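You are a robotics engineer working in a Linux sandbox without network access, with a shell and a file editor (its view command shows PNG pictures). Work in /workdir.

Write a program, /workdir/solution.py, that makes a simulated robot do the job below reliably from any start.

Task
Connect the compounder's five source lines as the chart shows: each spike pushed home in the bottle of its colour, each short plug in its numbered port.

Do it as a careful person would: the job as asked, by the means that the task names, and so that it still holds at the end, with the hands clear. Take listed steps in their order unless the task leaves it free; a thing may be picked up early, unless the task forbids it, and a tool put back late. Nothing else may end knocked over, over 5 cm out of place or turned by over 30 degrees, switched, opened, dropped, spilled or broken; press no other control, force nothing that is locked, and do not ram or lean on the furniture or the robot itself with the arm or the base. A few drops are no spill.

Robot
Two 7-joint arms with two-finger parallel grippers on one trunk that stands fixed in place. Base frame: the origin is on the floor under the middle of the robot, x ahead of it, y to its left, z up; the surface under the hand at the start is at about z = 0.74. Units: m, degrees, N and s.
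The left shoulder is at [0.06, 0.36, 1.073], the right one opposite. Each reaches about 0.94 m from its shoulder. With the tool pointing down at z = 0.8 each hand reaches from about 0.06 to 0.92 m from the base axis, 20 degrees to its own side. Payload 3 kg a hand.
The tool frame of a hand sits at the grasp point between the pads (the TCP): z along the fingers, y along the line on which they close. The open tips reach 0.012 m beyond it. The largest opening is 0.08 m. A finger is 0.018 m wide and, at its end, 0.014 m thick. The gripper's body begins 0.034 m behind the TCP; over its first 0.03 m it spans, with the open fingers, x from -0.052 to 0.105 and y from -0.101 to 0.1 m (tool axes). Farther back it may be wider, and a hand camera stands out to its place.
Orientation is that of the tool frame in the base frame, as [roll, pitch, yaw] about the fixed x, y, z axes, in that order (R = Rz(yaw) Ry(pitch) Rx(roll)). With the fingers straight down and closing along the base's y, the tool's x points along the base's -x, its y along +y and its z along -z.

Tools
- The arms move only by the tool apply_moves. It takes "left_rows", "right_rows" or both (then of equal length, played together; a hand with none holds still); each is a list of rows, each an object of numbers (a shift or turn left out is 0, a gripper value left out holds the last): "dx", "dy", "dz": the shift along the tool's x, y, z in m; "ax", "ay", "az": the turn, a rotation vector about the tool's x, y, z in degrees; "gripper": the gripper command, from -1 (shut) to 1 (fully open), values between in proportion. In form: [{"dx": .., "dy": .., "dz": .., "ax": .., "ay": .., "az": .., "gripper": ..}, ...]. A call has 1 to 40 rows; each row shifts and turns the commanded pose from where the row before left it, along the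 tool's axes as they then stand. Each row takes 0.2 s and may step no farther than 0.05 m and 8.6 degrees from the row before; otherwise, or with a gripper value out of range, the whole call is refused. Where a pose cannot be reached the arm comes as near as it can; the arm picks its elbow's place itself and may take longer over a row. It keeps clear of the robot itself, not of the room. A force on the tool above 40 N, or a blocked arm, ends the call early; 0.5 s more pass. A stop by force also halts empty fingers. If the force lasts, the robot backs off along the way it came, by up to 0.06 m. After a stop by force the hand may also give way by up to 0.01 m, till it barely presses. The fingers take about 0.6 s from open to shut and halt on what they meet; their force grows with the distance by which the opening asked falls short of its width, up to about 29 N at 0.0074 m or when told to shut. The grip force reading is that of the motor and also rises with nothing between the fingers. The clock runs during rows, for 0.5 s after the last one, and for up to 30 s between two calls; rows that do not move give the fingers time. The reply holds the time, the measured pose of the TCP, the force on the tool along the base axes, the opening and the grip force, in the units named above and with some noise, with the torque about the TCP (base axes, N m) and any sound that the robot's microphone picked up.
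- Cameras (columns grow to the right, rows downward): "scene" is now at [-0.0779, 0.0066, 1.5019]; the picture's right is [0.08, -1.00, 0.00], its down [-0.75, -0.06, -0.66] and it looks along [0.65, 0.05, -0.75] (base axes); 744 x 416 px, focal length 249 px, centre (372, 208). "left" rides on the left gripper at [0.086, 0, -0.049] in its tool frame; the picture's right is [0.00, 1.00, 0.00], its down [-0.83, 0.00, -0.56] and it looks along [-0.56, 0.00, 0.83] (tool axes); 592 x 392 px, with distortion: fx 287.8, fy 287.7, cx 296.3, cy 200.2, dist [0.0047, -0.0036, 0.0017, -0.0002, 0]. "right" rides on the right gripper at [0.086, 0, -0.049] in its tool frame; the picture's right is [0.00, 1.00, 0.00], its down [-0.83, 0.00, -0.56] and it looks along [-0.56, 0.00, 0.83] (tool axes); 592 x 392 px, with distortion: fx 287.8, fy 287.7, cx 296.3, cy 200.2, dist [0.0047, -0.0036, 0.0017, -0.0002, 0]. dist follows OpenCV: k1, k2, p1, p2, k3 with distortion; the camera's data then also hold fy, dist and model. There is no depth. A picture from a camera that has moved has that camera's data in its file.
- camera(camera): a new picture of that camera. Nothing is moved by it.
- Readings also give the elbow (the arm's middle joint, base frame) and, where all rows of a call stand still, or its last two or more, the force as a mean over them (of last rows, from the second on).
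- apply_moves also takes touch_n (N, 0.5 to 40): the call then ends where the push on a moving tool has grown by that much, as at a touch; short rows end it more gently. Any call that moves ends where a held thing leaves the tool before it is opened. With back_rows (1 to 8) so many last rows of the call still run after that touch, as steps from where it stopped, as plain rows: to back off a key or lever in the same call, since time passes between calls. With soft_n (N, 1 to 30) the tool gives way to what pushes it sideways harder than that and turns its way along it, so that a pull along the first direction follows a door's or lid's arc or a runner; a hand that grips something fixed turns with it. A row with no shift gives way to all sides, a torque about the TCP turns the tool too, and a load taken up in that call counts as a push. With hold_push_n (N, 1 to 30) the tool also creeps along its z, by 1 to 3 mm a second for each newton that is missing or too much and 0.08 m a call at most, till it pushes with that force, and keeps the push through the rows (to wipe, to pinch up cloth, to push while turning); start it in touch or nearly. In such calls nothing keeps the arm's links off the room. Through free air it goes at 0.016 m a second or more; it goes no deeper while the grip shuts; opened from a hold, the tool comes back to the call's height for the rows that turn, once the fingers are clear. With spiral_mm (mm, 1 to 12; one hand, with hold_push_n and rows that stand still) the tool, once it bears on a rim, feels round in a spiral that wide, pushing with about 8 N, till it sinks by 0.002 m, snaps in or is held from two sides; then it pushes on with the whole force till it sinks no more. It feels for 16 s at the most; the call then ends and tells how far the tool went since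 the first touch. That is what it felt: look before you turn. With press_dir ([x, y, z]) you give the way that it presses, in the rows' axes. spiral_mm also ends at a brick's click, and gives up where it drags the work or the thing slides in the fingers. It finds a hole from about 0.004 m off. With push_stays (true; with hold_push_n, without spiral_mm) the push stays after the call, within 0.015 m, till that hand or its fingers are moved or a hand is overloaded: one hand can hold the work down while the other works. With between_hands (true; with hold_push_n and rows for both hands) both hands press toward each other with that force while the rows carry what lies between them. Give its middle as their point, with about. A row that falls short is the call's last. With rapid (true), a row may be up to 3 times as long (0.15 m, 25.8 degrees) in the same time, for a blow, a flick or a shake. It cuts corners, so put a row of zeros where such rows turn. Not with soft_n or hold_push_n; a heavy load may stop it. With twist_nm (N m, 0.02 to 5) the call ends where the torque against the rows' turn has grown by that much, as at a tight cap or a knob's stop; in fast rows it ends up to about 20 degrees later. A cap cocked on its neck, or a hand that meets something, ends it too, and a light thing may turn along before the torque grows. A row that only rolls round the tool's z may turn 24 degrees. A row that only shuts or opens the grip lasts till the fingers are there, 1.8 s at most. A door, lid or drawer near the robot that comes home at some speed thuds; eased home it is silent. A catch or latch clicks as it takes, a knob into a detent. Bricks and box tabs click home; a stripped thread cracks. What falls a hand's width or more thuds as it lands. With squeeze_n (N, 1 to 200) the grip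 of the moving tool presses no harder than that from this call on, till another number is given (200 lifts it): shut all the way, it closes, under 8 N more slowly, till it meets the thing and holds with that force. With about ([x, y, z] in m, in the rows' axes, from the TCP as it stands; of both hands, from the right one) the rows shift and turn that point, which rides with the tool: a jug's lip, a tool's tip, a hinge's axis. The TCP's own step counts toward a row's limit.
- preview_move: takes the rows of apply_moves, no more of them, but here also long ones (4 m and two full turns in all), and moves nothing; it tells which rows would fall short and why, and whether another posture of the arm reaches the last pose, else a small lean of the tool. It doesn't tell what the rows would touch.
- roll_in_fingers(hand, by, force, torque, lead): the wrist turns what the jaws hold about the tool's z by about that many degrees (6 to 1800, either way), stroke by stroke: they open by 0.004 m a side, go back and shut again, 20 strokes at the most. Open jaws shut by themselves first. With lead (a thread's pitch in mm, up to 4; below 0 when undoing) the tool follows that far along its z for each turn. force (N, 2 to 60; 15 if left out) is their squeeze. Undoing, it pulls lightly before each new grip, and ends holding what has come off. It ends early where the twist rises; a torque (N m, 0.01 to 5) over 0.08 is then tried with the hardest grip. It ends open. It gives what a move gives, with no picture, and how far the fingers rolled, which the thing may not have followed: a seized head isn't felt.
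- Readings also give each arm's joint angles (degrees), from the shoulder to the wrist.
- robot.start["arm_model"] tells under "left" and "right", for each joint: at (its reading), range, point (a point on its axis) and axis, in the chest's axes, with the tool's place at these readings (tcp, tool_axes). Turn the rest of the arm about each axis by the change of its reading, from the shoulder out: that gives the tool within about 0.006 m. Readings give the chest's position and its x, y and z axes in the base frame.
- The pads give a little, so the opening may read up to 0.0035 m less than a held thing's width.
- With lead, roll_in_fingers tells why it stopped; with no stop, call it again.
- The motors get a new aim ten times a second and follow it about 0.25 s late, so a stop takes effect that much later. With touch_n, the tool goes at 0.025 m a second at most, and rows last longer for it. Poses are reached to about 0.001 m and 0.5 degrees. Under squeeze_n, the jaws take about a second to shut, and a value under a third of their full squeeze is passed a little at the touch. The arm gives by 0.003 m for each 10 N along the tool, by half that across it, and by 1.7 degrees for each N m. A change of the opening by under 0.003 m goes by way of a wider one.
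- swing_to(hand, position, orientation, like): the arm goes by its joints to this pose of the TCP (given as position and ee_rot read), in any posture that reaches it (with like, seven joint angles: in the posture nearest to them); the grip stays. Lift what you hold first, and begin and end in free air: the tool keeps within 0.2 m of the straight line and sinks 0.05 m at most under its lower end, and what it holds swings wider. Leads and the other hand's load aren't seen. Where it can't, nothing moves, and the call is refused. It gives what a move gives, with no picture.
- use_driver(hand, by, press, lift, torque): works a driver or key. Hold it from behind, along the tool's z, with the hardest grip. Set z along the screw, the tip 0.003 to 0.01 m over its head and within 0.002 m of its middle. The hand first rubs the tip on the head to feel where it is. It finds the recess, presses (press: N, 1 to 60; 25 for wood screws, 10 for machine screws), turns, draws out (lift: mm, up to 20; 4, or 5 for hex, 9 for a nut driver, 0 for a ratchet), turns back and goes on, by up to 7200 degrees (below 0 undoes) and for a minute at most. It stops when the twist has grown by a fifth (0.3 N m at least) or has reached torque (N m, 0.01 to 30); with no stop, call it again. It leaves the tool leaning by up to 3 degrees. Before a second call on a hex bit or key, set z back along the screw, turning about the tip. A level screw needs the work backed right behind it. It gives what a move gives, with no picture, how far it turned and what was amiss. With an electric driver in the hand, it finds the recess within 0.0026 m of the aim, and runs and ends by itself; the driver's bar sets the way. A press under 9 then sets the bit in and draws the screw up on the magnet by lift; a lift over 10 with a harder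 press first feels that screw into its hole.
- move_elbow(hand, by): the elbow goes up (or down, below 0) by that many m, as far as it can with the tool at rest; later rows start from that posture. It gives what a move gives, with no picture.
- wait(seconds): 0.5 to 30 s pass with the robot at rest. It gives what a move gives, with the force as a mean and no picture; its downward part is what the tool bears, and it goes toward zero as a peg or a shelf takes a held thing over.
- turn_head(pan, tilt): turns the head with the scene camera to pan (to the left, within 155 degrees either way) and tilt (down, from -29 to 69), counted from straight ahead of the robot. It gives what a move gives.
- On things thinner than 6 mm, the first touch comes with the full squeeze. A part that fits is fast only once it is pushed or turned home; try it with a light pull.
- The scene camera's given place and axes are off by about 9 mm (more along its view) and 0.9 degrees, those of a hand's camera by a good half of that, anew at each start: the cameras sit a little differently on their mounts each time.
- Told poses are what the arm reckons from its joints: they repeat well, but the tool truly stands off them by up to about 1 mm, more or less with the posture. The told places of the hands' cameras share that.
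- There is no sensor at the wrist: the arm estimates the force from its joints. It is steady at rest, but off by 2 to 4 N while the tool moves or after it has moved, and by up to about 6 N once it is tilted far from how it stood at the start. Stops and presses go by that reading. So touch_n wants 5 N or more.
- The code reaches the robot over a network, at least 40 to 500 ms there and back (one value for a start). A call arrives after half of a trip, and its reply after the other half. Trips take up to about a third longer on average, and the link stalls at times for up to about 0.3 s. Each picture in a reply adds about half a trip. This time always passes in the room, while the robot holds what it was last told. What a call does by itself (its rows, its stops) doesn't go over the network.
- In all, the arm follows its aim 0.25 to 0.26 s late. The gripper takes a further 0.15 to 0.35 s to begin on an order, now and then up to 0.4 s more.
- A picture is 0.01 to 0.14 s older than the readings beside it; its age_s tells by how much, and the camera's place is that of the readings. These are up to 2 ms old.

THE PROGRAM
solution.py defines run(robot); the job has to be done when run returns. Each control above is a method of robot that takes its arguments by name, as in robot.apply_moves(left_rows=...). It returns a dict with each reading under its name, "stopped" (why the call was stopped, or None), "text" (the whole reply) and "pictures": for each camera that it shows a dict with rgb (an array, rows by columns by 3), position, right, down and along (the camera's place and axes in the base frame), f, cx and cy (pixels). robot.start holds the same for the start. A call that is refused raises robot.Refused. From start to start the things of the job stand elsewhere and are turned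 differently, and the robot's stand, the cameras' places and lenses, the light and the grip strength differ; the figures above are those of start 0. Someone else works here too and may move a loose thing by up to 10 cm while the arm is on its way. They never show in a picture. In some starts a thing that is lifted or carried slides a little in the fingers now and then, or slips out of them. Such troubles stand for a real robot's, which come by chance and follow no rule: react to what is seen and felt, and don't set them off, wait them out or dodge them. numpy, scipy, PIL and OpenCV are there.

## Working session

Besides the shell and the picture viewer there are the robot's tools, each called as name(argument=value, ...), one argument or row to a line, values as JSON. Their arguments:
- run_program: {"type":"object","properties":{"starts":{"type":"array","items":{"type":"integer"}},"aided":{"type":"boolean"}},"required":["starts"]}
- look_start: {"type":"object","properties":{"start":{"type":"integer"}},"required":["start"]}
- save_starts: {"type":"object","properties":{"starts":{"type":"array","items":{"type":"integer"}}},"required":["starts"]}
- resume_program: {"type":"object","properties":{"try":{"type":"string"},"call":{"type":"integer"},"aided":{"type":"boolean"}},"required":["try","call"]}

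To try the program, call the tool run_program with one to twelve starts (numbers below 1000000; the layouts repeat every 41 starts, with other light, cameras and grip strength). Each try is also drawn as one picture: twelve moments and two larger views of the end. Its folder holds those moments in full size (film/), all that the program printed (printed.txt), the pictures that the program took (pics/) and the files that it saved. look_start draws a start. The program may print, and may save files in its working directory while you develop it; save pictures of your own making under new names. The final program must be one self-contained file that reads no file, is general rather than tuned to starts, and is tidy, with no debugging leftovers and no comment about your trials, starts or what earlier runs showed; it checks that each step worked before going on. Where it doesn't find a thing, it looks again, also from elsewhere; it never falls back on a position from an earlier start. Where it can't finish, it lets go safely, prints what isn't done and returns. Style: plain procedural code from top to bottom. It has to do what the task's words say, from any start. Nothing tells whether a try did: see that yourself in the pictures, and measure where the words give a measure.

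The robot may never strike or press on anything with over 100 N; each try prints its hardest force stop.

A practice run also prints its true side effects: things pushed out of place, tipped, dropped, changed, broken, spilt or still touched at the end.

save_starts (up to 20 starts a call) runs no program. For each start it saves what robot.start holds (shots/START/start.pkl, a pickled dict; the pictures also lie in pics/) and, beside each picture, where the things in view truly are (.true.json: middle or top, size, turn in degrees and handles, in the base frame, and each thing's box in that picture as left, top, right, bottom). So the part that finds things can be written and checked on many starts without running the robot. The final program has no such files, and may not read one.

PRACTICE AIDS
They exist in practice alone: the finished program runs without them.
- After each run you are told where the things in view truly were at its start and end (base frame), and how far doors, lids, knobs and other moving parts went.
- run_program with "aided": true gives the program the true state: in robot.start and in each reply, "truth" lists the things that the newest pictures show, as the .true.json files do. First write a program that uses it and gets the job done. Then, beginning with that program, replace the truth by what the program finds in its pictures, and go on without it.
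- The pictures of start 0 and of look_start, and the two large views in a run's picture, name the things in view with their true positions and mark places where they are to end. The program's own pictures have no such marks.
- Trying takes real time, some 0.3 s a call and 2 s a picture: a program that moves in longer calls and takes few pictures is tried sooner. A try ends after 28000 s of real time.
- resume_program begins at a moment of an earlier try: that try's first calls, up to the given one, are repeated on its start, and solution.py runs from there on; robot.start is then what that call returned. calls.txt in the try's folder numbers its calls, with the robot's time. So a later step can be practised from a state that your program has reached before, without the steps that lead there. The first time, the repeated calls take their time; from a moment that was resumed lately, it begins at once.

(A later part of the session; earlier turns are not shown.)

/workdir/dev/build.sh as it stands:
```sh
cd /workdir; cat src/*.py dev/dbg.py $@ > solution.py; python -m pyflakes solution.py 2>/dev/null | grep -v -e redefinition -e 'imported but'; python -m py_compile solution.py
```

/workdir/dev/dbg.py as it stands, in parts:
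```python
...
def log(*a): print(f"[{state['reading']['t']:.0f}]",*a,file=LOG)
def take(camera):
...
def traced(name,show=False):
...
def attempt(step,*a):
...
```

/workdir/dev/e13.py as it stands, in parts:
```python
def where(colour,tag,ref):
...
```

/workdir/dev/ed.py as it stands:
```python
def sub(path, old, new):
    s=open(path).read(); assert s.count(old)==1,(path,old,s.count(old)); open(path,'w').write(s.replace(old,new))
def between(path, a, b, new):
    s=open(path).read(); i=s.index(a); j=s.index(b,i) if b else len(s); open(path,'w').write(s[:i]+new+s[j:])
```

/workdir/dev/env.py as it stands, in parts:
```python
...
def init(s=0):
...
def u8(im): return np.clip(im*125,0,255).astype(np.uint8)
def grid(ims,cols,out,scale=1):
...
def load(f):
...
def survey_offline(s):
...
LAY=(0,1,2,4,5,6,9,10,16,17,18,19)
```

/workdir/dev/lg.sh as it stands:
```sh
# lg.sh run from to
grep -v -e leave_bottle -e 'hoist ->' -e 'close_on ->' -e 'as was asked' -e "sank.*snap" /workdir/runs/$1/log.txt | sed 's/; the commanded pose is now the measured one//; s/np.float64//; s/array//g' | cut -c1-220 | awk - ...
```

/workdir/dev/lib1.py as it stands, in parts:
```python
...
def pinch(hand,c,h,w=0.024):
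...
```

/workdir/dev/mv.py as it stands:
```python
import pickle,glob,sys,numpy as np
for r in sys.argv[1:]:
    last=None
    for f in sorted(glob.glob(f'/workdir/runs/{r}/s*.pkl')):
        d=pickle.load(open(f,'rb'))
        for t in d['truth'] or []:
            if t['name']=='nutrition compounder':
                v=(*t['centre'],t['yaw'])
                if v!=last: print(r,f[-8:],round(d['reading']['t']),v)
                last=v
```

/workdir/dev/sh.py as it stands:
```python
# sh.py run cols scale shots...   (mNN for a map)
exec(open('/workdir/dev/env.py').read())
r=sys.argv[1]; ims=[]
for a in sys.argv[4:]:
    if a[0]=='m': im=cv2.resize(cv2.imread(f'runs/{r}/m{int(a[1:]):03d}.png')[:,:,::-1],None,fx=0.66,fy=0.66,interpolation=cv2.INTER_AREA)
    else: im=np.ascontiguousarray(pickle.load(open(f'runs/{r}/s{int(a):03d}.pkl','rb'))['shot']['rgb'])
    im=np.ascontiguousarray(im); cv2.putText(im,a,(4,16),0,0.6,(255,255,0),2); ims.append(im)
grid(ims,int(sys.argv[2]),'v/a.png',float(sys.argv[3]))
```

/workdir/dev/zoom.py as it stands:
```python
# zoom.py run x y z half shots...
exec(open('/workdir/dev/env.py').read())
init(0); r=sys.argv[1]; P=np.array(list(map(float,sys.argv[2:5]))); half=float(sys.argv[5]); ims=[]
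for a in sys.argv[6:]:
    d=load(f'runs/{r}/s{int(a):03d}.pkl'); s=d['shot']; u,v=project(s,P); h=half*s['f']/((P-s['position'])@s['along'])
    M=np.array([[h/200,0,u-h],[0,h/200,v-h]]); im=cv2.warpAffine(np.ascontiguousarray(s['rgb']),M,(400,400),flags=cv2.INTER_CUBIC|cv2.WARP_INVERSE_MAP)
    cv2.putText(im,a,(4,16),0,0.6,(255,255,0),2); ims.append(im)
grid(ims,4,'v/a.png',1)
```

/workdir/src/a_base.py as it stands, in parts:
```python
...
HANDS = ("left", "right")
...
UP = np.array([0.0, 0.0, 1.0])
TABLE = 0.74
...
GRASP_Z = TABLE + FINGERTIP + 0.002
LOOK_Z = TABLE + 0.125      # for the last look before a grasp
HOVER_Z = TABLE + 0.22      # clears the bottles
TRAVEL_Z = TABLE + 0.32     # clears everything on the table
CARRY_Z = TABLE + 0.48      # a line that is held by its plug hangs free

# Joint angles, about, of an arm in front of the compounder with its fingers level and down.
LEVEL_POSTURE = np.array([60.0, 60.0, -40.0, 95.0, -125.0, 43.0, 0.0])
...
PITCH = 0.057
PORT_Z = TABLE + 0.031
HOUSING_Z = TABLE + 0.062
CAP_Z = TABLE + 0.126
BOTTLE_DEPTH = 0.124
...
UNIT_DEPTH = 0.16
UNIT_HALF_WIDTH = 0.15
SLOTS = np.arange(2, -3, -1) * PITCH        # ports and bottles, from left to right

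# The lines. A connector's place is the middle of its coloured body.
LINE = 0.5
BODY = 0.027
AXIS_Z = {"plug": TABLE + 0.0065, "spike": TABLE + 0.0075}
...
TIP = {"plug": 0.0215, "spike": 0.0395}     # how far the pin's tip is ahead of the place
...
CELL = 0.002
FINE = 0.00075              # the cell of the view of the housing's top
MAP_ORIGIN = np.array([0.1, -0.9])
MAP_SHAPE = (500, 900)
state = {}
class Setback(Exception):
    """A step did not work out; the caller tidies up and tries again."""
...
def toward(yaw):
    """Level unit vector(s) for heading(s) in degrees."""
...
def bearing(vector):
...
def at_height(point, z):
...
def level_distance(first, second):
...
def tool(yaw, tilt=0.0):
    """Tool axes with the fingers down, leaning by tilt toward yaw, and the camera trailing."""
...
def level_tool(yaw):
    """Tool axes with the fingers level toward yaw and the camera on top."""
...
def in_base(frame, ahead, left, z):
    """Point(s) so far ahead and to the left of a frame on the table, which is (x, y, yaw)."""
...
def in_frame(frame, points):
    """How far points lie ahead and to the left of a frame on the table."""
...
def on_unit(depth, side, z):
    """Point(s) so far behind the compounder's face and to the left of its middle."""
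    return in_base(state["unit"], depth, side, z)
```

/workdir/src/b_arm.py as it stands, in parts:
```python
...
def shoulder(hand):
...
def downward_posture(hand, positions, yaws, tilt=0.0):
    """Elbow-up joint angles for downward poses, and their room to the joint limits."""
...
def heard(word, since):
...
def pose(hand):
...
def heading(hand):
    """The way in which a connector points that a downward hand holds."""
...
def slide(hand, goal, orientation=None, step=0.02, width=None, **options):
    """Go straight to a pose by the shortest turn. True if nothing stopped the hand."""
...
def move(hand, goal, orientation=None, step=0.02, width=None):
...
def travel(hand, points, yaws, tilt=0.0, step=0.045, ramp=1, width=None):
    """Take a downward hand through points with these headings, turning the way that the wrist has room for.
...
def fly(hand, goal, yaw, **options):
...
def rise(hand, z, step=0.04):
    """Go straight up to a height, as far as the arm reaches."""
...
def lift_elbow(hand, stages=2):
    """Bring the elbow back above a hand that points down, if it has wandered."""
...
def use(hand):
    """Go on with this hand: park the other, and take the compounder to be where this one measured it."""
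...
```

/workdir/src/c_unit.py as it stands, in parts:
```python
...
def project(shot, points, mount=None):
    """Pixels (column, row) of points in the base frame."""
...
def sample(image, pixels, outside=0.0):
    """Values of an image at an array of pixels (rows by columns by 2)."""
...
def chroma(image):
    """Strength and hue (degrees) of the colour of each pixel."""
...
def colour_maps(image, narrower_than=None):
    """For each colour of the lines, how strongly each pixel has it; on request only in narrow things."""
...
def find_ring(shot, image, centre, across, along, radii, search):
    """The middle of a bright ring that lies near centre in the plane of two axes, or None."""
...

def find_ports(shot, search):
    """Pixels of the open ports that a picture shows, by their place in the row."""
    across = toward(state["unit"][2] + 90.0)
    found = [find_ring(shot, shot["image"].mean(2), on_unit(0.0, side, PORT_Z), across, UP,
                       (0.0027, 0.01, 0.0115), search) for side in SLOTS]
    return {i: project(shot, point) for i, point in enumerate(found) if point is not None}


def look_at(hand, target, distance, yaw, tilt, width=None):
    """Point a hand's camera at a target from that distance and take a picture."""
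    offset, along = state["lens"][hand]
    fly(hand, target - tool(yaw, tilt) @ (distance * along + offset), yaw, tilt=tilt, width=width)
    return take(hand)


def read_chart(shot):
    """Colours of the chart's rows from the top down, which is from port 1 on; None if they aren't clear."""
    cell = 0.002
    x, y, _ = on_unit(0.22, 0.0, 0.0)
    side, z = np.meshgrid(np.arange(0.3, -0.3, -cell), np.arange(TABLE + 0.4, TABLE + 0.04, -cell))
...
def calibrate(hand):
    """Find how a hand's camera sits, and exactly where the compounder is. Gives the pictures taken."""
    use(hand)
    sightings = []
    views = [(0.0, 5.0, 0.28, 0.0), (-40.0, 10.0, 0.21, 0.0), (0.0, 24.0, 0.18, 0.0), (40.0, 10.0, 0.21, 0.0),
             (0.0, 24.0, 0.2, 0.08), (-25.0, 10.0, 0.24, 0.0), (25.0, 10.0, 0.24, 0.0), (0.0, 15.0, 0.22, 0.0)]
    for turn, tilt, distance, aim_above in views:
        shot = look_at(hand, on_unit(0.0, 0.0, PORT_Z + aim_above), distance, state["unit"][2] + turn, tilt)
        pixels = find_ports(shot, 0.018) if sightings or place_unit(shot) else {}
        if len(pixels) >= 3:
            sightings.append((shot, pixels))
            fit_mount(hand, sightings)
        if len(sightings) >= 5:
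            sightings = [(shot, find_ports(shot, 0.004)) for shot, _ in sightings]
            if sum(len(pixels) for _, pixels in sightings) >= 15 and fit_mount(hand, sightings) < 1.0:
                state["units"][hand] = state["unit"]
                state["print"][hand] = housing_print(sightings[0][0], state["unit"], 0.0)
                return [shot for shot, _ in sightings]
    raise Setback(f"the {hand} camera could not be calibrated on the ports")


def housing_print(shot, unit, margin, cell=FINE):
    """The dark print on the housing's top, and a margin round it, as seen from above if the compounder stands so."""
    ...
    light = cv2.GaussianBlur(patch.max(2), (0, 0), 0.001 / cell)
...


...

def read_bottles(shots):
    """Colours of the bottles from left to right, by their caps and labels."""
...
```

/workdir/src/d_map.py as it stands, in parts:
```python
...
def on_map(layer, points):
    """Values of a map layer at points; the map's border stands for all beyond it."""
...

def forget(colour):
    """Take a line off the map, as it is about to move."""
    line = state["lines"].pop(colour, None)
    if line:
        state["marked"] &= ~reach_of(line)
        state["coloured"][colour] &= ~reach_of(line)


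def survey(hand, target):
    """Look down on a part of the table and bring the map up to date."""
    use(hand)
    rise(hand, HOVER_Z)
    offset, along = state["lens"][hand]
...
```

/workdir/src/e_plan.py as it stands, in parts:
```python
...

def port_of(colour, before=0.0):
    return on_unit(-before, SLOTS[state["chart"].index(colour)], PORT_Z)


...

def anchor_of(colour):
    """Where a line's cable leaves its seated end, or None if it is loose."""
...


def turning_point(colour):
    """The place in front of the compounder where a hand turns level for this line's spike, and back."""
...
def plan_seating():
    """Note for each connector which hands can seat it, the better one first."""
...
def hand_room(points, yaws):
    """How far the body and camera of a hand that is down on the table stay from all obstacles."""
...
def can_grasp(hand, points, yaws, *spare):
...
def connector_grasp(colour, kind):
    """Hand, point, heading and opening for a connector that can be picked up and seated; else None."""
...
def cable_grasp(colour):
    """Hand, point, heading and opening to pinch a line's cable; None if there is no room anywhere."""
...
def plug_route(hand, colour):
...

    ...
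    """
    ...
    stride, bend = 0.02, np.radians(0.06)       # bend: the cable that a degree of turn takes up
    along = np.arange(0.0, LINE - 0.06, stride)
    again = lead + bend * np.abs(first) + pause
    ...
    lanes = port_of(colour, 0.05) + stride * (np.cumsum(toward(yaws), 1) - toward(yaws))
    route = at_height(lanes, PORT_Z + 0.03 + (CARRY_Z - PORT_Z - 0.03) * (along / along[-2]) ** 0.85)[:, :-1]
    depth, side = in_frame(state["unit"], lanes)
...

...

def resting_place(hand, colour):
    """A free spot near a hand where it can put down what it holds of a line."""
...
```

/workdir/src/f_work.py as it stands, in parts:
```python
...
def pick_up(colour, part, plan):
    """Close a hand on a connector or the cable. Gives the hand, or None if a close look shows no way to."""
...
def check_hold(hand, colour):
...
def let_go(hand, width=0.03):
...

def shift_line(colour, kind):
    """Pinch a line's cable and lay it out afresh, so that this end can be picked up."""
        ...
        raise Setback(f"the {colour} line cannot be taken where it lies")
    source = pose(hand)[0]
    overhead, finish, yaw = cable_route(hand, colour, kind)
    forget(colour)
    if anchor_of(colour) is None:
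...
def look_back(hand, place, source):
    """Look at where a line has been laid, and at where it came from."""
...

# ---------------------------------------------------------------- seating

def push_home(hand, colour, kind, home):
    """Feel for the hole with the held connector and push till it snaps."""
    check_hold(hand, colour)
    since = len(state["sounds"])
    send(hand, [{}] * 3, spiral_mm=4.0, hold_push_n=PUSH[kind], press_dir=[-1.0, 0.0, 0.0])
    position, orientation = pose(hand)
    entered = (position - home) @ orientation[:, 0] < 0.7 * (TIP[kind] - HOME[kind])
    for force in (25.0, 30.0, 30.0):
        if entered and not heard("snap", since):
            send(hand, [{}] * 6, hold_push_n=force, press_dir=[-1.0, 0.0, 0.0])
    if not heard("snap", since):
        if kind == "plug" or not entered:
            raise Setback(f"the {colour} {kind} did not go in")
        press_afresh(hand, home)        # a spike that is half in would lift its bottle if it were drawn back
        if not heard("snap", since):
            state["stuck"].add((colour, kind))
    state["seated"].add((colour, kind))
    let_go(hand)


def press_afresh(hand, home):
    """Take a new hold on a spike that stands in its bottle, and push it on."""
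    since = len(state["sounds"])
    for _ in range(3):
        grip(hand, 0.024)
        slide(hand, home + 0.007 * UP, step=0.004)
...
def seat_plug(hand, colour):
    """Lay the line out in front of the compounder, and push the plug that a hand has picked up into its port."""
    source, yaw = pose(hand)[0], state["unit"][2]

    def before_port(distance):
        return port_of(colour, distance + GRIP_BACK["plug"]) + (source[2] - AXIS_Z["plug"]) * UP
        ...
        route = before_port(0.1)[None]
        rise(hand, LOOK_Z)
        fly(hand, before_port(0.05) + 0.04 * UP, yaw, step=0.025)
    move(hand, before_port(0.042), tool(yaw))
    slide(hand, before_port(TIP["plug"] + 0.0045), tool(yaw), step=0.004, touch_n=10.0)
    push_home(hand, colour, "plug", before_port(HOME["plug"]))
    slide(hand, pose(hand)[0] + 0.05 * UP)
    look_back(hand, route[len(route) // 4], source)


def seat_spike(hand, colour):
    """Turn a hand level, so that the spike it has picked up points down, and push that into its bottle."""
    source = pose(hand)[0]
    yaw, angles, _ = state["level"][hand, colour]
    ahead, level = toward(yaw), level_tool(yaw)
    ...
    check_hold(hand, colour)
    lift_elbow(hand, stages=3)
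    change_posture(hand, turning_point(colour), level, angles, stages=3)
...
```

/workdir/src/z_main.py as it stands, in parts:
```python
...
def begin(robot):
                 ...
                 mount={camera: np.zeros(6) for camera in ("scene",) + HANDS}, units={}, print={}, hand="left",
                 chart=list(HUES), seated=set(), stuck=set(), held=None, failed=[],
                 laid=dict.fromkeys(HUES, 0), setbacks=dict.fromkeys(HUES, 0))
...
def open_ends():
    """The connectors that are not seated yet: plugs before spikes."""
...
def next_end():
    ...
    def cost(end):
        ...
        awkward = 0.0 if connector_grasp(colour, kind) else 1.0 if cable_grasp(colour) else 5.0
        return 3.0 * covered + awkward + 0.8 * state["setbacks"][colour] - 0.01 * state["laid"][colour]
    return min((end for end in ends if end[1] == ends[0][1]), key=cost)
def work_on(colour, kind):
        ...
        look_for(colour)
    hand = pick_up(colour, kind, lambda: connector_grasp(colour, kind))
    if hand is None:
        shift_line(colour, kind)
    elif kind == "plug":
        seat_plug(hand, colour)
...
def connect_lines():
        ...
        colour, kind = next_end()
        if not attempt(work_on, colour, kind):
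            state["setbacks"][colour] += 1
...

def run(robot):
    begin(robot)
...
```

```bash
cd /workdir; ls runs | tail -20; ls runs/020_start1 | head -20; sh dev/lg.sh 020_start1 0 700; python dev/sh.py 020_start1 3 0.9 1 2 7 8 m15 m14
```

```text
017_start17
017_start18
017_start19
017_start2
017_start4
017_start5
017_start6
017_start9
018_start0
018_start19
018_start2
018_start5
019_start1
019_start10
019_start18
019_start2
020_start1
020_start19
020_start2
020_start5
calls.txt
film
film.png
log.txt
m007.png
m008.png
m014.png
m015.png
m016.png
m017.png
m018.png
m019.png
m020.png
m021.png
m022.png
m023.png
m024.png
m025.png
m026.png
m027.png
(1) (2) (3) (4) (5) (6) (7) (8) [39]    elbow left [ -9.  -3. -36. 117.  -2.  66. -14.] 1
(9) (10) (11) (12) (13) (14) (15) [64] work_on yellow plug
(16) [77] shift_line yellow plug
[83]    elbow left [-28.   6.  38. 131.  -4.  45. -62.] 2
(17) [88]    grasp left [0.576 0.275] 285 0.022 
[98]    closed 0.0027 0.7535
[98]    cable_route -> (([0.35  , 0.3   , 1.0627]), ([0.5727, 0.3   , 0.77  ]), (270.0))
(18) [117] work_on yellow plug
(19) [132]    grasp right [0.3708 0.2531] -178 0.023 err 0.1 -0.9 0 z 0.747 tilt 91
[139]    closed 0.0135 0.7552
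[139]    route [ 0.3008 -0.1243  1.22  ] 434.0 spike at [ 0.2951 -0.1434]
[164]    pushed yellow plug [ 0.0001 -0.0008 -0.001 ] ['heard: snap'] 5
(20) (21) [173]    landed [-0.023  0.022] 2 graspable
[173] work_on red plug
(22) [180]    grasp right [ 0.6195 -0.3476] -16 0.023 err -1.2 1.0 0 z 0.746 tilt 90
[186]    closed 0.0135 0.7542
[186]    route [ 0.3334 -0.2874  1.22  ] 434.0 spike at [ 0.3278 -0.3065]
[217]    pushed red plug [-0.0003 -0.0012 -0.0043] ['heard: snap'] 11
(23) (24) [226]    landed [-0.037 -0.104] -27 graspable
[226] work_on green plug
[226] shift_line green plug
(25) [230]   FAIL in shift_line Setback the green line cannot be taken where it lies [ 0.5353 -0.1825  0.8644] [  5.2  14.1  14.6 136.   -7.2  30.6  10.2] 0.0549
[230]   SETBACK in g ('green', 'plug')
[230] tidy_up green
[234] survey_table
(26) (27) (28) (29) [253] work_on purple plug
[253] shift_line purple plug
(30) [260]    grasp left [0.4315 0.1763] 255 0.022 
[270]    closed 0.003 0.7535
[270]    cable_route -> (([0.39  , 0.22  , 1.0672]), ([0.6172, 0.22  , 0.77  ]), (270.0))
(31) [289] work_on purple plug
(32) [298]    grasp left [0.4083 0.1933] 178 0.023 err 0.7 -1.4 -0 z 0.747 tilt 92
[305]    closed 0.0135 0.754
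[305]    route [0.3129 0.2217 1.22  ] 299.0 spike at [0.3034 0.2393]
[333]    pushed purple plug [-0.0017 -0.0019 -0.0027] ['heard: snap'] 8
(33) [338]    landed [-0.012 -0.   ] 2 graspable
[338] work_on blue plug
[345]    elbow left [-12.  -4. -32. 118.  -2.  65. -14.] 1
(34) [352] shift_line blue plug
(35) [362]    grasp right [ 0.6469 -0.2775] 120 0.023 
[373]    closed 0.0027 0.7536
[373]    cable_route -> (([ 0.6494, -0.3766,  1.1163]), ([ 0.3898, -0.4711,  0.77  ]), (110.0))
(36) (37) [396] work_on blue plug
[400]    elbow right [-64.   3.  46. 134.  -2.  44.  -2.] 2
(38) [405]    grasp right [ 0.5447 -0.513 ] -12 0.023 err -0.8 1.3 0 z 0.746 tilt 90
[412]    closed 0.0135 0.7546
[412]    route [ 0.3166 -0.3341  1.22  ] 449.0 spike at [ 0.3161 -0.3541]
[437]    pushed blue plug [-0.001  -0.0012 -0.001 ] ['heard: snap'] 5
(39) (40) [446]    landed [-0.035  0.08 ] -20 graspable
[446] work_on green plug
[446] shift_line green plug
[452]    elbow right [-39.  39.  59. 102. -38.  62. -86.] 2
(41) [457]    grasp right [ 0.6995 -0.2431] 120 0.034 
[467]    closed 0.0024 0.7537
[467]    cable_route -> (([ 0.6694, -0.3766,  1.1261]), ([ 0.4005, -0.4744,  0.77  ]), (110.0))
(42) (43) [495] work_on green plug
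(44) [501]    grasp right [ 0.3964 -0.512 ] -84 0.023 err 0.1 -1.0 16 z 0.749 tilt 97
[508]    closed 0.0135 0.7542
[508]    route [ 0.3534 -0.2749  1.22  ] 434.0 spike at [ 0.3478 -0.294 ]
[547]   FAIL in work_on Setback the green plug did not go in [0.5622 0.0378 0.773 ] [ 39.4  41.7  -1.1 104.5   1.9  34.   38.5] 0.0135
[547]   SETBACK in g ('green', 'plug')
[547] tidy_up green
[559] survey_table
(45) (46) [571]    elbow right [ -1.  -4. -43. 118.  -3.  65. -13.] 1
(47) (48) [581] work_on green plug
[581] shift_line green plug
[592]    elbow right [  7. -11.  34. 147.   9.  42. -57.] 2
(49) [596]    grasp right [ 0.3917 -0.0718] 90 0.022 
[606]    closed 0.0027 0.7534
[606]    cable_route -> (([0.5077, 0.2336, 1.0786]), ([0.3249, 0.3869, 0.77  ]), (410.0))
[624]   FAIL in shift_line Setback the right hand fell short of its goal [0.3529 0.3463 1.0049] [61.4 64.  15.1 26.9 -6.5 97.1 43.5] 0.0801
[624]   SETBACK in g ('green', 'plug')
[624] tidy_up green
[625] survey_table
(50) (51) [641]    elbow right [ -7.  -4. -37. 118.  -3.  65. -13.] 1
(52) (53) [652] work_on green plug
(54) [657]    grasp left [0.5147 0.3349] -10 0.023 err 0.3 1.7 -0 z 0.748 tilt 96
[664]    closed 0.0138 0.7536
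[664]    route [0.3159 0.3357 1.22  ] 299.0 spike at [0.3063 0.3533]
```

View /workdir/v/a.png

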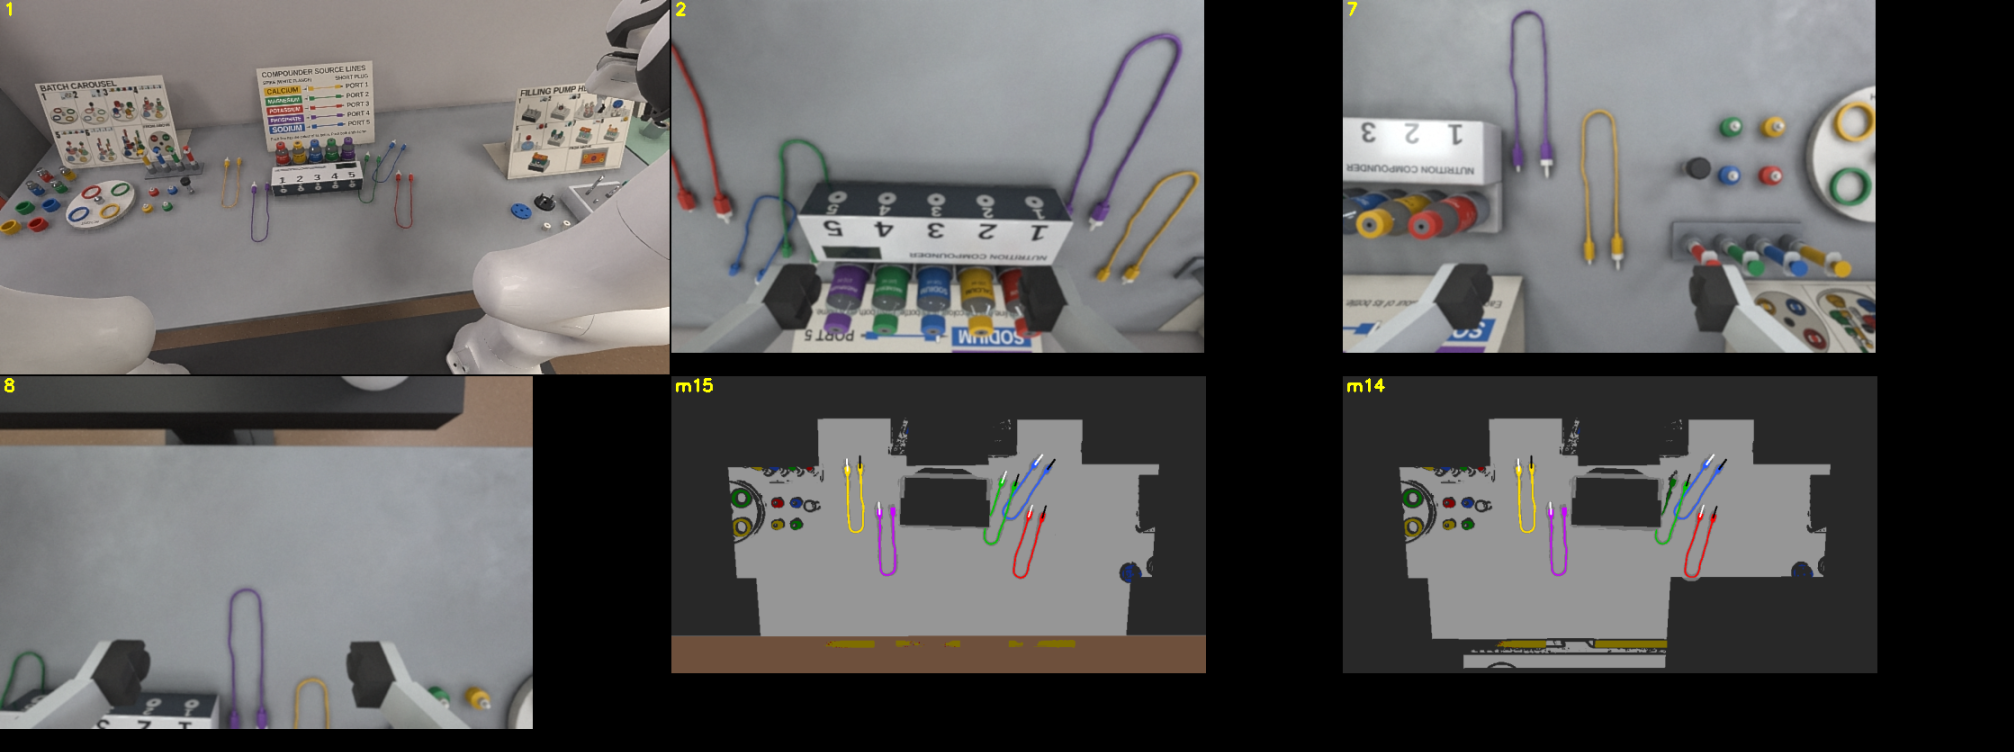

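```bash
cd /workdir; python dev/mv.py 020_start1; python dev/zoom.py 020_start1 0.62 -0.19 0.745 0.13 2 5 9 10 12 14 25 41; ls runs | awk -F_ '{print $1}' | uniq | tail -3; ls shots
```

```text
020_start1 s002.pkl 13 (0.675, -0.024, 0.771, -92.0)
020_start1 s030.pkl 260 (0.675, -0.024, 0.771, -91.0)
020_start1 s049.pkl 596 (0.724, -0.04, 0.771, -72.0)
018
019
020
0
1
10
11
12
13
14
15
16
17
18
19
2
3
4
5
6
7
8
9
```

View /workdir/v/a.png

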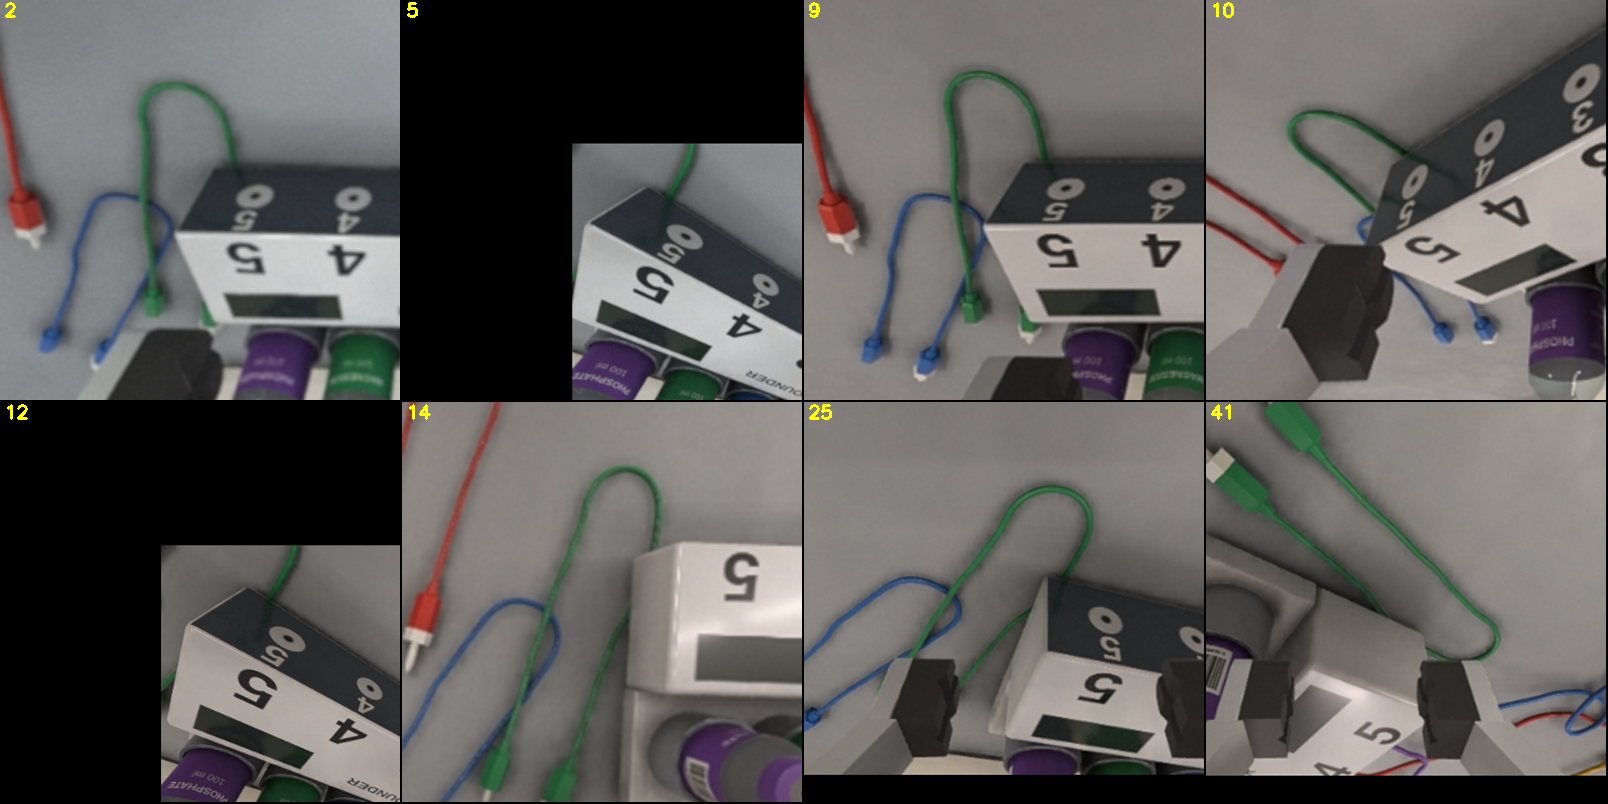

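```bash
cd /workdir; grep -n "find_ring" -r dev/src_v1 dev/*.py | head; sh dev/lg.sh 020_start2 480 2000 | tail -32; python - <<'E'
exec(open('/workdir/dev/env.py').read())
init(0); ims=[]
for r in ('020_start2','020_start5','020_start19'):
    for n in (2,6,9,13):
        d=load(f'runs/{r}/s{n:03d}.pkl'); e=pickle.load(open(f'runs/{r}/s{7 if n<8 else 14:03d}.pkl','rb')); state['mount']=e['mount']; state['unit']=e['unit']; s=d['shot']
        dp,sd=np.meshgrid(np.arange(0.145,0.10,-0.0004),np.arange(0.14,-0.14,-0.0004),indexing='ij')
        ims.append(u8(sample(s['image'],project(s,on_unit(dp,sd,CAP_Z)))))
grid(ims,2,'v/a.png',1.1)
E
```

```text
dev/src_v1/c_unit.py:92:def find_ring(shot, image, centre, across, along, radii, search):
dev/src_v1/c_unit.py:114:    found = [find_ring(shot, shot["image"].mean(2), on_unit(0.0, side, PORT_Z), across, UP,
[546]    closed 0.0137 0.7534
[546]    route [0.5703 0.3895 1.22  ] 257.0 spike at [0.5749 0.409 ]
[577]    pushed purple plug [ 0.0021  0.002  -0.001 ] ['heard: snap'] 7
(44) (45) [587]    landed [-0.009 -0.009] -17 graspable
[587] work_on purple spike
(46) [595]    grasp left [0.5833 0.3977] 60 0.025 err -1.9 -0.9 0 z 0.747 tilt 90
[602]    closed 0.0156 0.7545
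[623]    pushed purple spike [ 0.0014 -0.0014  0.001 ] ['heard: snap'] 5
(47) [633] work_on yellow spike
(48) [640]    grasp left [0.4636 0.553 ] 92 0.025 err -2.0 -0.4 0 z 0.747 tilt 90
[647]    closed 0.0156 0.7536
[672]    pushed yellow spike [ 0.0016 -0.0012 -0.0002] ['heard: snap'] 7
(49) [683] work_on green spike
(50) [689]    grasp left [0.4565 0.4034] 72 0.025 err -1.1 -0.9 0 z 0.747 tilt 90
[696]    closed 0.0156 0.7542
[718]    pushed green spike [ 0.0007 -0.0017 -0.0001] ['heard: snap'] 6
(51) [730] work_on blue spike
[730] shift_line blue spike
[735]    elbow left [ -6.  -4. -38. 118.  -3.  65. -13.] 1
(52) [744]    grasp right [ 0.4687 -0.1925] 30 0.022 
[754]    closed 0.0027 0.7535
[754]    cable_route -> (([ 0.4923, -0.2064,  0.9011]), ([ 0.5391, -0.1672,  0.77  ]), (400.0))
(53) [767] work_on blue spike
(54) [776]    grasp right [ 0.4375 -0.2487] -148 0.025 err 0.7 0.2 -0 z 0.747 tilt 90
[783]    closed 0.0156 0.7536
[809]    pushed blue spike [-0.0004 -0.0003  0.0005] ['heard: snap'] 6
(55) [820] work_on red spike
[832]    elbow left [ 28.  26.  34. 105. -18.  54. -37.] 2
(56) [837]    grasp left [ 0.393  -0.1882] -106 0.025 err 1.5 0.7 0 z 0.747 tilt 90
[844]    closed 0.0156 0.754
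[867]    pushed red spike [-0.0022 -0.0014  0.001 ] ['heard: snap'] 6
[883]    elbow left [ -2.  -4. -42. 118.  -3.  65. -13.] 1
```

View /workdir/v/a.png

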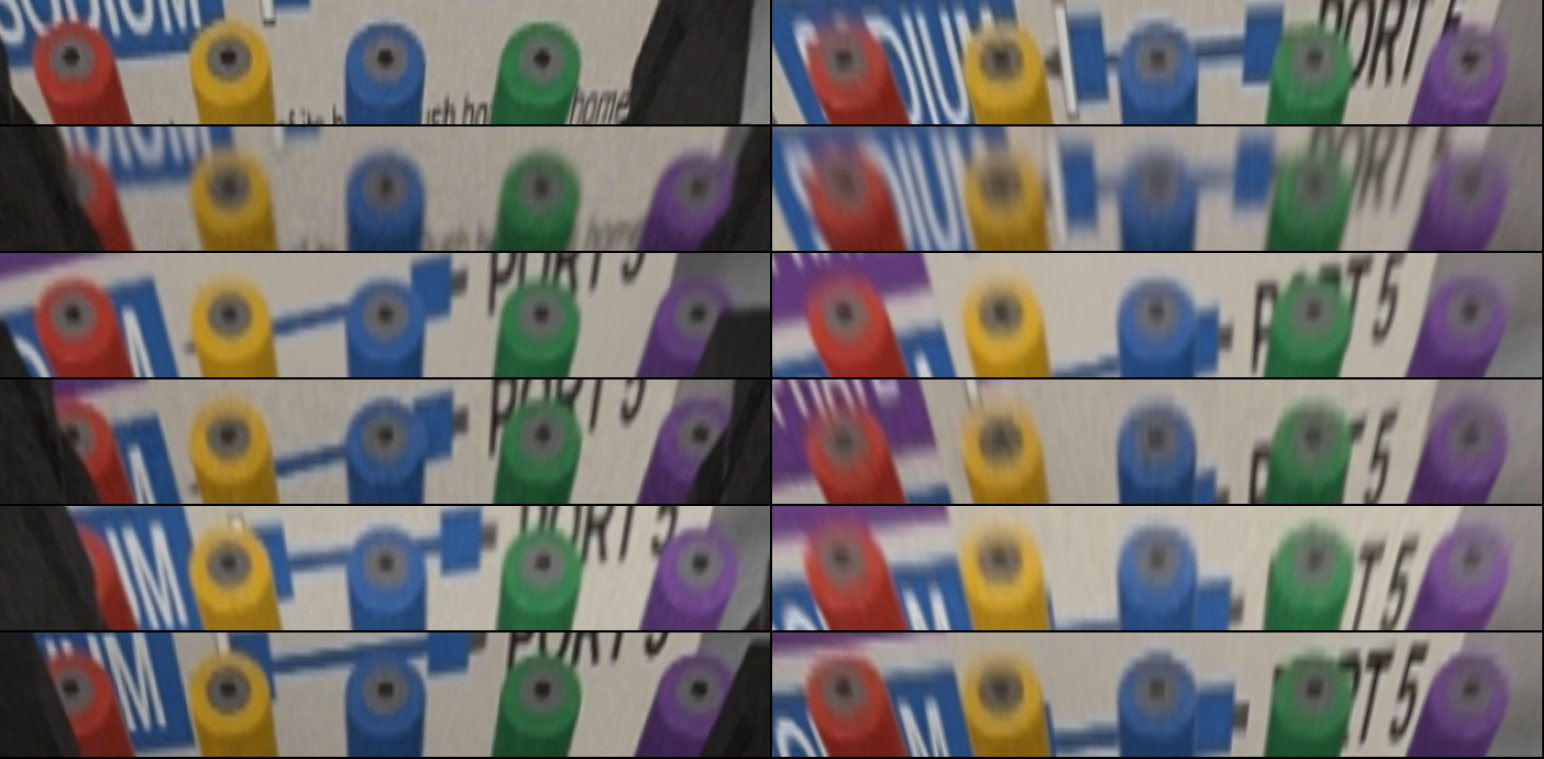

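```bash
cd /workdir; cp -r src dev/src_v2; python - <<'E'
exec(open('/workdir/dev/ed.py').read())
A,B,C,D,E_,F,Z=['src/'+n+'.py' for n in ('a_base','b_arm','c_unit','d_map','e_plan','f_work','z_main')]
sub(A,'''SLOTS = np.arange(2, -3, -1) * PITCH        # ports and bottles, from left to right
''','''SLOTS = np.arange(2, -3, -1) * PITCH        # ports and bottles, from left to right
PORT_RING = (0.0027, 0.01, 0.0115)          # radii: inside and outside the ring, and of the part that is compared
CAP_RING = (0.0078, 0.014, 0.012)
PRINT_CELL = 0.00075        # of the view of the housing's top
''')
sub(A,'''FINE = 0.00075              # the cell of the view of the housing's top
''','')
sub(A,'''    return in_base(state["unit"], depth, side, z)
''','''    return in_base(state["unit"], depth, side, z)


def port_of(colour, before=0.0):
    return on_unit(-before, SLOTS[state["chart"].index(colour)], PORT_Z)


def cap_of(colour):
    return on_unit(BOTTLE_DEPTH, SLOTS[state["bottles"].index(colour)], CAP_Z)

''')
between(E_,'def port_of(','def anchor_of(','')
between(C,'def find_ports(','def look_at(','''def find_ports(shot, search):
    """Pixels of the open ports that a picture shows, by their place in the row."""
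    across = toward(state["unit"][2] + 90.0)
    found = [find_ring(shot, shot["image"].mean(2), on_unit(0.0, side, PORT_Z), across, UP, PORT_RING, search)
             for side in SLOTS]
    return {i: project(shot, point) for i, point in enumerate(found) if point is not None}


def shows_open(shot, colour, kind):
    """Whether a picture shows the port or cap for a connector empty, and where it is thought to be."""
    if kind == "plug":
        return state["chart"].index(colour) in find_ports(shot, 0.004)
    ahead, across = toward(state["unit"][2] + np.array([0.0, 90.0]))
    return find_ring(shot, colour_maps(shot["image"])[colour], cap_of(colour), across, ahead, CAP_RING, 0.005) is not None


''')
between(C,'def housing_print(','def read_bottles(','''def housing_print(shot, unit, margin, cell=PRINT_CELL):
    """The dark print on the housing's top, and a margin round it, as seen from above if the compounder stands so."""
    depth, side = ((np.arange(round((span + 2 * margin) / cell)) + 0.5) * cell - margin for span in (0.075, 0.282))
    patch = sample(shot["image"], project(shot, in_base(unit, depth[:, None] + 0.0045, side - 0.141, HOUSING_Z)))
    light = cv2.GaussianBlur(patch.max(2), (0, 0), 0.001 / cell)
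    paper = cv2.morphologyEx(light, cv2.MORPH_CLOSE, np.ones((round(0.014 / cell) * 2 + 1,) * 2, np.uint8))
    ink = np.clip(1.0 - light / (paper + 0.01) - 0.1, 0.0, 0.5)
    return np.where((paper > 0.9) & (chroma(patch)[0] < 0.15), ink, 0.0).astype(np.float32)


def match_housing(shot, unit, margin, turns, cell):
    """How well the housing's print fits a picture at best, and the pose near unit at which it does."""
    scale = PRINT_CELL / cell
    known = cv2.resize(state["print"][shot["camera"]], None, fx=scale, fy=scale, interpolation=cv2.INTER_AREA)
    best = (0.0, unit)
    for turn in turns:
        turned = unit + [0.0, 0.0, turn]
        patch = housing_print(shot, turned, margin, cell)
        patch[::8, ::8] += 0.02         # keeps the score low where there is no print at all
        _, score, _, (i, j) = cv2.minMaxLoc(cv2.matchTemplate(patch, known, cv2.TM_CCOEFF_NORMED))
        if score > best[0]:
            best = (score, in_base(turned, j * cell - margin, i * cell - margin, turned[2]))
    return best


def find_housing(shot):
    """The compounder's pose by the print on its top; None if a picture doesn't show all of that."""
    fine = (0.006, np.linspace(-2.0, 2.0, 9), PRINT_CELL)
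    score, unit = match_housing(shot, state["unit"], *fine)
    if score < 0.75:
        rough = match_housing(shot, state["unit"], 0.12, np.arange(-30.0, 31.0, 2.5), 0.003)[1]
        score, unit = max((score, unit), match_housing(shot, rough, *fine), key=lambda match: match[0])
    corners = project(shot, in_base(unit, *np.meshgrid([0.01, 0.07], SLOTS[[0, -1]]), HOUSING_Z))
    return unit if score > 0.55 and np.all((corners > 0) & (corners < shot["image"].shape[1::-1])) else None


def front_view(hand, distance=0.3):
    """A picture that shows the ports, the housing's top and the caps."""
    return look_at(hand, on_unit(0.07, 0.0, HOUSING_Z + 0.02), distance, state["unit"][2], 10.0)


''')
sub(D,'''    use(hand)
    rise(hand, HOVER_Z)
    offset, along = state["lens"][hand]
    tilts = np.arange(-30.0, 16.0, 5.0)
    usable = downward_posture(hand, target - tool(0.0, tilts) @ (0.4 * along + offset), 0.0, tilts)[1] > 10.0
''','''    offset, along = state["lens"][hand]
    tilts = np.arange(-30.0, 16.0, 5.0)
    places = target - tool(0.0, tilts) @ (0.4 * along + offset)
    if level_distance(target, shoulder(hand)) > 0.72:
        hand = HANDS[target[1] < 0.0]
    usable = downward_posture(hand, places, 0.0, tilts)[1] > 10.0
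    use(hand)
    rise(hand, HOVER_Z)
''')
sub(E_,'''def resting_place(''','''def gap_to_unit(points):
    depth, side = in_frame(state["unit"], points)
    return np.hypot(np.maximum(np.abs(depth - UNIT_DEPTH / 2) - UNIT_DEPTH / 2, 0.0),
                    np.maximum(np.abs(side) - UNIT_HALF_WIDTH, 0.0))


def is_caught(colour):
    """Whether a loose line may run under the compounder, and has not been drawn away from it twice already."""
    return (colour in state["lines"] and anchor_of(colour) is None and state["freed"].count(colour) < 2
            and gap_to_unit(state["lines"][colour]["points"]).min() < 0.008)


def freeing_goal(hand, colour):
    """Where a hand that pinches a caught line goes, to draw it sideways out from under the compounder."""
    line, position = state["lines"][colour], pose(hand)[0]
    gaps = gap_to_unit(line["points"])
    lengths = np.abs(line["along"] - line["along"][level_distance(line["points"], position).argmin()])
    i = np.where(gaps < gaps.min() + 0.004, lengths, np.inf).argmin()
    turns = np.arange(75.0, 161.0, 5.0)
    outward = state["unit"][2] + np.sign(in_frame(state["unit"], line["points"][i])[1]) * turns
    goals = at_height(line["points"][i] + (lengths[i] + 0.07) * toward(outward), GRASP_Z + 0.03)
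    yaws = np.full(len(turns), heading(hand))
    room = np.min([hand_room(points, yaws) for points in np.linspace(position, goals, 6)[1:]], 0)
    usable = can_grasp(hand, goals, yaws) & (room > 0.004) & (on_map(state["edge_room"], goals) > 0.05)
    if not usable.any():
        raise Setback(f"there is no room to draw the {colour} line away from the compounder")
    return goals[np.where(usable, np.minimum(room, 0.02) - 0.0003 * np.abs(turns - 90.0), -np.inf).argmax()]


def resting_place(''')
between(F,'def shift_line(','    source = pose(hand)[0]\n    overhead','''def pinch(colour):
    """Close a hand on a line's cable. Gives the hand."""
    hand = pick_up(colour, "cable", lambda: cable_grasp(colour))
    if hand is None:
        raise Setback(f"the {colour} line cannot be taken where it lies")
    return hand


def free_line(colour):
    """Draw a line gently away from the compounder; lifting one that runs under it would drag that along."""
    hand = pinch(colour)
    source, goal = pose(hand)[0], freeing_goal(hand, colour)
    state["freed"].append(colour)
    forget(colour)
    move(hand, source + 0.015 * UP, step=0.01)
    slide(hand, goal, step=0.005, touch_n=15.0)
    let_go(hand)
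    look_back(hand, (source + goal) / 2, source)
    check_seats()


def shift_line(colour, kind):
    """Pinch a line's cable and lay it out afresh, so that this end can be picked up."""
    hand = pinch(colour)
''')
sub(F,'''# ---------------------------------------------------------------- seating

''','''# ---------------------------------------------------------------- seating

def track_unit(hand, shot):
    """Find the compounder in a picture, or else in further ones, and follow it if it has been moved."""
    unit = find_housing(shot)
    for distance in (0.33, 0.42):
        if unit is None:
            shot = front_view(hand, distance)
            unit = find_housing(shot)
    if unit is None:
        raise Setback("the compounder was not found again")
    if level_distance(in_base(unit, 0.0, SLOTS, 0.0), on_unit(0.0, SLOTS, 0.0)).max() > 0.003:
        state["units"] = {other: known + unit - state["unit"] for other, known in state["units"].items()}
        state["unit"] = unit
        plan_seating()
    return shot


def check_seats():
    """Look at the compounder from the front, and take off the list what has come out of it."""
    hand = state["hand"]
    rise(hand, HOVER_Z)
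    shot = track_unit(hand, front_view(hand))
    state["seated"] = {end for end in state["seated"] if not shows_open(shot, *end)}


''')
sub(F,'''    source, yaw = pose(hand)[0], state["unit"][2]

''','''    source = pose(hand)[0]

''')
sub(F,'''        rise(hand, LOOK_Z)
        fly(hand, before_port(0.05) + 0.04 * UP, yaw, step=0.025)
    move(hand, before_port(0.042), tool(yaw))
    slide(hand, before_port(TIP["plug"] + 0.0045), tool(yaw), step=0.004, touch_n=10.0)
''','''        rise(hand, LOOK_Z)
        fly(hand, before_port(0.05) + PORT_VIEW * UP, state["unit"][2], step=0.025)
    check_hold(hand, colour)
    if not shows_open(take(hand), colour, "plug"):
        track_unit(hand, front_view(hand))
        fly(hand, before_port(0.05) + PORT_VIEW * UP, state["unit"][2], step=0.025)
    square = tool(state["unit"][2])
    move(hand, before_port(0.042), square)
    slide(hand, before_port(TIP["plug"] + 0.0045), square, step=0.004, touch_n=10.0)
''')
between(F,'''    yaw, angles, _ = state["level"][hand, colour]''','''    lift_elbow(hand, stages=3)''','''    forget(colour)
    inward = toward(bearing(turning_point(colour) - source))
    travel(hand, np.array([source + 0.04 * UP + 0.01 * inward, source + 0.11 * UP + 0.07 * inward, turning_point(colour)]),
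           np.array([heading(hand), heading(hand), state["unit"][2]]), tilt=10.0, step=0.03, ramp=2)
    check_hold(hand, colour)
    track_unit(hand, take(hand))
    if state["level"][hand, colour] is None:
        raise Setback(f"the {colour} bottle is out of the {hand} hand's reach")
    yaw, angles, _ = state["level"][hand, colour]
    ahead, level = toward(yaw), level_tool(yaw)
    cap = cap_of(colour) - (source[2] - AXIS_Z["spike"]) * ahead
''')
sub(A,'''CARRY_Z = TABLE + 0.48      # a line that is held by its plug hangs free
''','''CARRY_Z = TABLE + 0.48      # a line that is held by its plug hangs free
PORT_VIEW = 0.06            # how far above a port's height the hand stops to look at it
''')
sub(E_,'''    along = np.arange(0.0, LINE - 0.06, stride)''','''    along = np.arange(0.0, LINE - 0.08, stride)''')
sub(E_,'''    route = at_height(lanes, PORT_Z + 0.03 + (CARRY_Z - PORT_Z - 0.03) * (along / along[-2]) ** 0.85)[:, :-1]''',
'''    route = at_height(lanes, np.interp((along / along[-2]) ** 0.85, [0.0, 1.0], [PORT_Z + PORT_VIEW, CARRY_Z]))[:, :-1]''')
sub(Z,'held=None, failed=[],','held=None, failed=[], freed=[],')
sub(Z,'''        return 3.0 * covered + awkward + 0.8 * state["setbacks"][colour] - 0.01 * state["laid"][colour]''',
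'''        return (4.0 * is_caught(colour) + 3.0 * covered + awkward + 0.8 * state["setbacks"][colour]
                - 0.01 * state["laid"][colour])''')
between(Z,'''    hand = pick_up(colour, kind, lambda''','''    elif kind == "plug":''','''    if is_caught(colour):
        free_line(colour)
    elif (hand := pick_up(colour, kind, lambda: connector_grasp(colour, kind))) is None:
        shift_line(colour, kind)
''')
between(Z,'''        if not attempt(work_on, colour, kind):''','''def run(robot)''','''        since = len(state["sounds"])
        worked = attempt(work_on, colour, kind)
        if not worked:
            state["setbacks"][colour] += 1
            if not any(attempt(tidy_up, colour) for _ in range(3)):
                return
        if not worked or heard("pop", since) or not open_ends():
            attempt(check_seats)
            if open_ends():
                attempt(survey_table)


''')
E
cat >> dev/dbg.py <<'E'
for n in ('free_line','check_seats'): traced(n)
for n in ('freeing_goal',): traced(n,True)
_match_housing=match_housing
def match_housing(shot,unit,margin,turns,cell):
    r=_match_housing(shot,unit,margin,turns,cell)
    if cell<0.001: log('   housing %.2f'%r[0],(np.array(in_frame(state['unit'],r[1]))*1e3).round(1),round(r[1][2]-state['unit'][2],1))
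    return r
_shows_open=shows_open
def shows_open(shot,colour,kind):
    r=_shows_open(shot,colour,kind)
    if r==((colour,kind) in state['seated']): log('   UNEXPECTED open' if r else '   NOT SEEN open',colour,kind)
    return r
E
sh dev/build.sh; python - <<'E'
exec(open('/workdir/dev/env.py').read())
init(0)
for r in ('020_start2','020_start5','020_start19','020_start1'):
    o=[]
    for n in (2,6,9,13):
        d=load(f'runs/{r}/s{n:03d}.pkl'); e=pickle.load(open(f'runs/{r}/s{7 if n<8 else 14:03d}.pkl','rb')); state['mount']=e['mount']; state['unit']=e['unit']; s=d['shot']
        state['bottles']=['red','yellow','blue','green','purple']
        o.append(''.join('x' if shows_open(s,c,'spike') else '.' for c in state['bottles']))
    print(r,o)
# caught lines in the surveyed layouts
for s in LAY:
    init(s); T=survey_offline(s); print(s,{c[0]:round(gap_to_unit(l['points']).min(),3) for c,l in state['lines'].items()})
E
```

```text
020_start2 ['xxxx.', '.....', '....x', '.....']
020_start5 ['xx.x.', '.....', '.x.x.', '.....']
020_start19 ['.xxxx', '.....', '.xxxx', '.....']
020_start1 ['.....', '.....', 'xxxx.', '.....']
0 {'r': np.float64(0.107), 'y': np.float64(0.15), 'g': np.float64(0.043), 'b': np.float64(0.183), 'p': np.float64(0.042)}
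1 {'r': np.float64(0.115), 'y': np.float64(0.122), 'g': np.float64(0.003), 'b': np.float64(0.043), 'p': np.float64(0.016)}
2 {'r': np.float64(0.127), 'y': np.float64(0.142), 'g': np.float64(0.045), 'b': np.float64(0.258), 'p': np.float64(0.035)}
4 {'r': np.float64(0.101), 'y': np.float64(0.127), 'g': np.float64(0.035), 'b': np.float64(0.111), 'p': np.float64(0.041)}
5 {'r': np.float64(0.139), 'y': np.float64(0.125), 'g': np.float64(0.032), 'b': np.float64(0.147), 'p': np.float64(0.021)}
6 {'r': np.float64(0.132), 'y': np.float64(0.137), 'g': np.float64(0.049), 'b': np.float64(0.224), 'p': np.float64(0.039)}
9 {'r': np.float64(0.143), 'y': np.float64(0.076), 'g': np.float64(0.024), 'b': np.float64(0.222), 'p': np.float64(0.027)}
10 {'r': np.float64(0.119), 'y': np.float64(0.123), 'g': np.float64(0.041), 'b': np.float64(0.16), 'p': np.float64(0.057)}
16 {'r': np.float64(0.131), 'y': np.float64(0.111), 'g': np.float64(0.002), 'b': np.float64(0.211), 'p': np.float64(0.023)}
17 {'r': np.float64(0.136), 'y': np.float64(0.041), 'g': np.float64(0.013), 'b': np.float64(0.213), 'p': np.float64(0.001)}
18 {'r': np.float64(0.044), 'y': np.float64(0.109), 'g': np.float64(0.053), 'b': np.float64(0.205), 'p': np.float64(0.024)}
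19 {'r': np.float64(0.149), 'y': np.float64(0.043), 'g': np.float64(0.039), 'b': np.float64(0.188), 'p': np.float64(0.05)}
```

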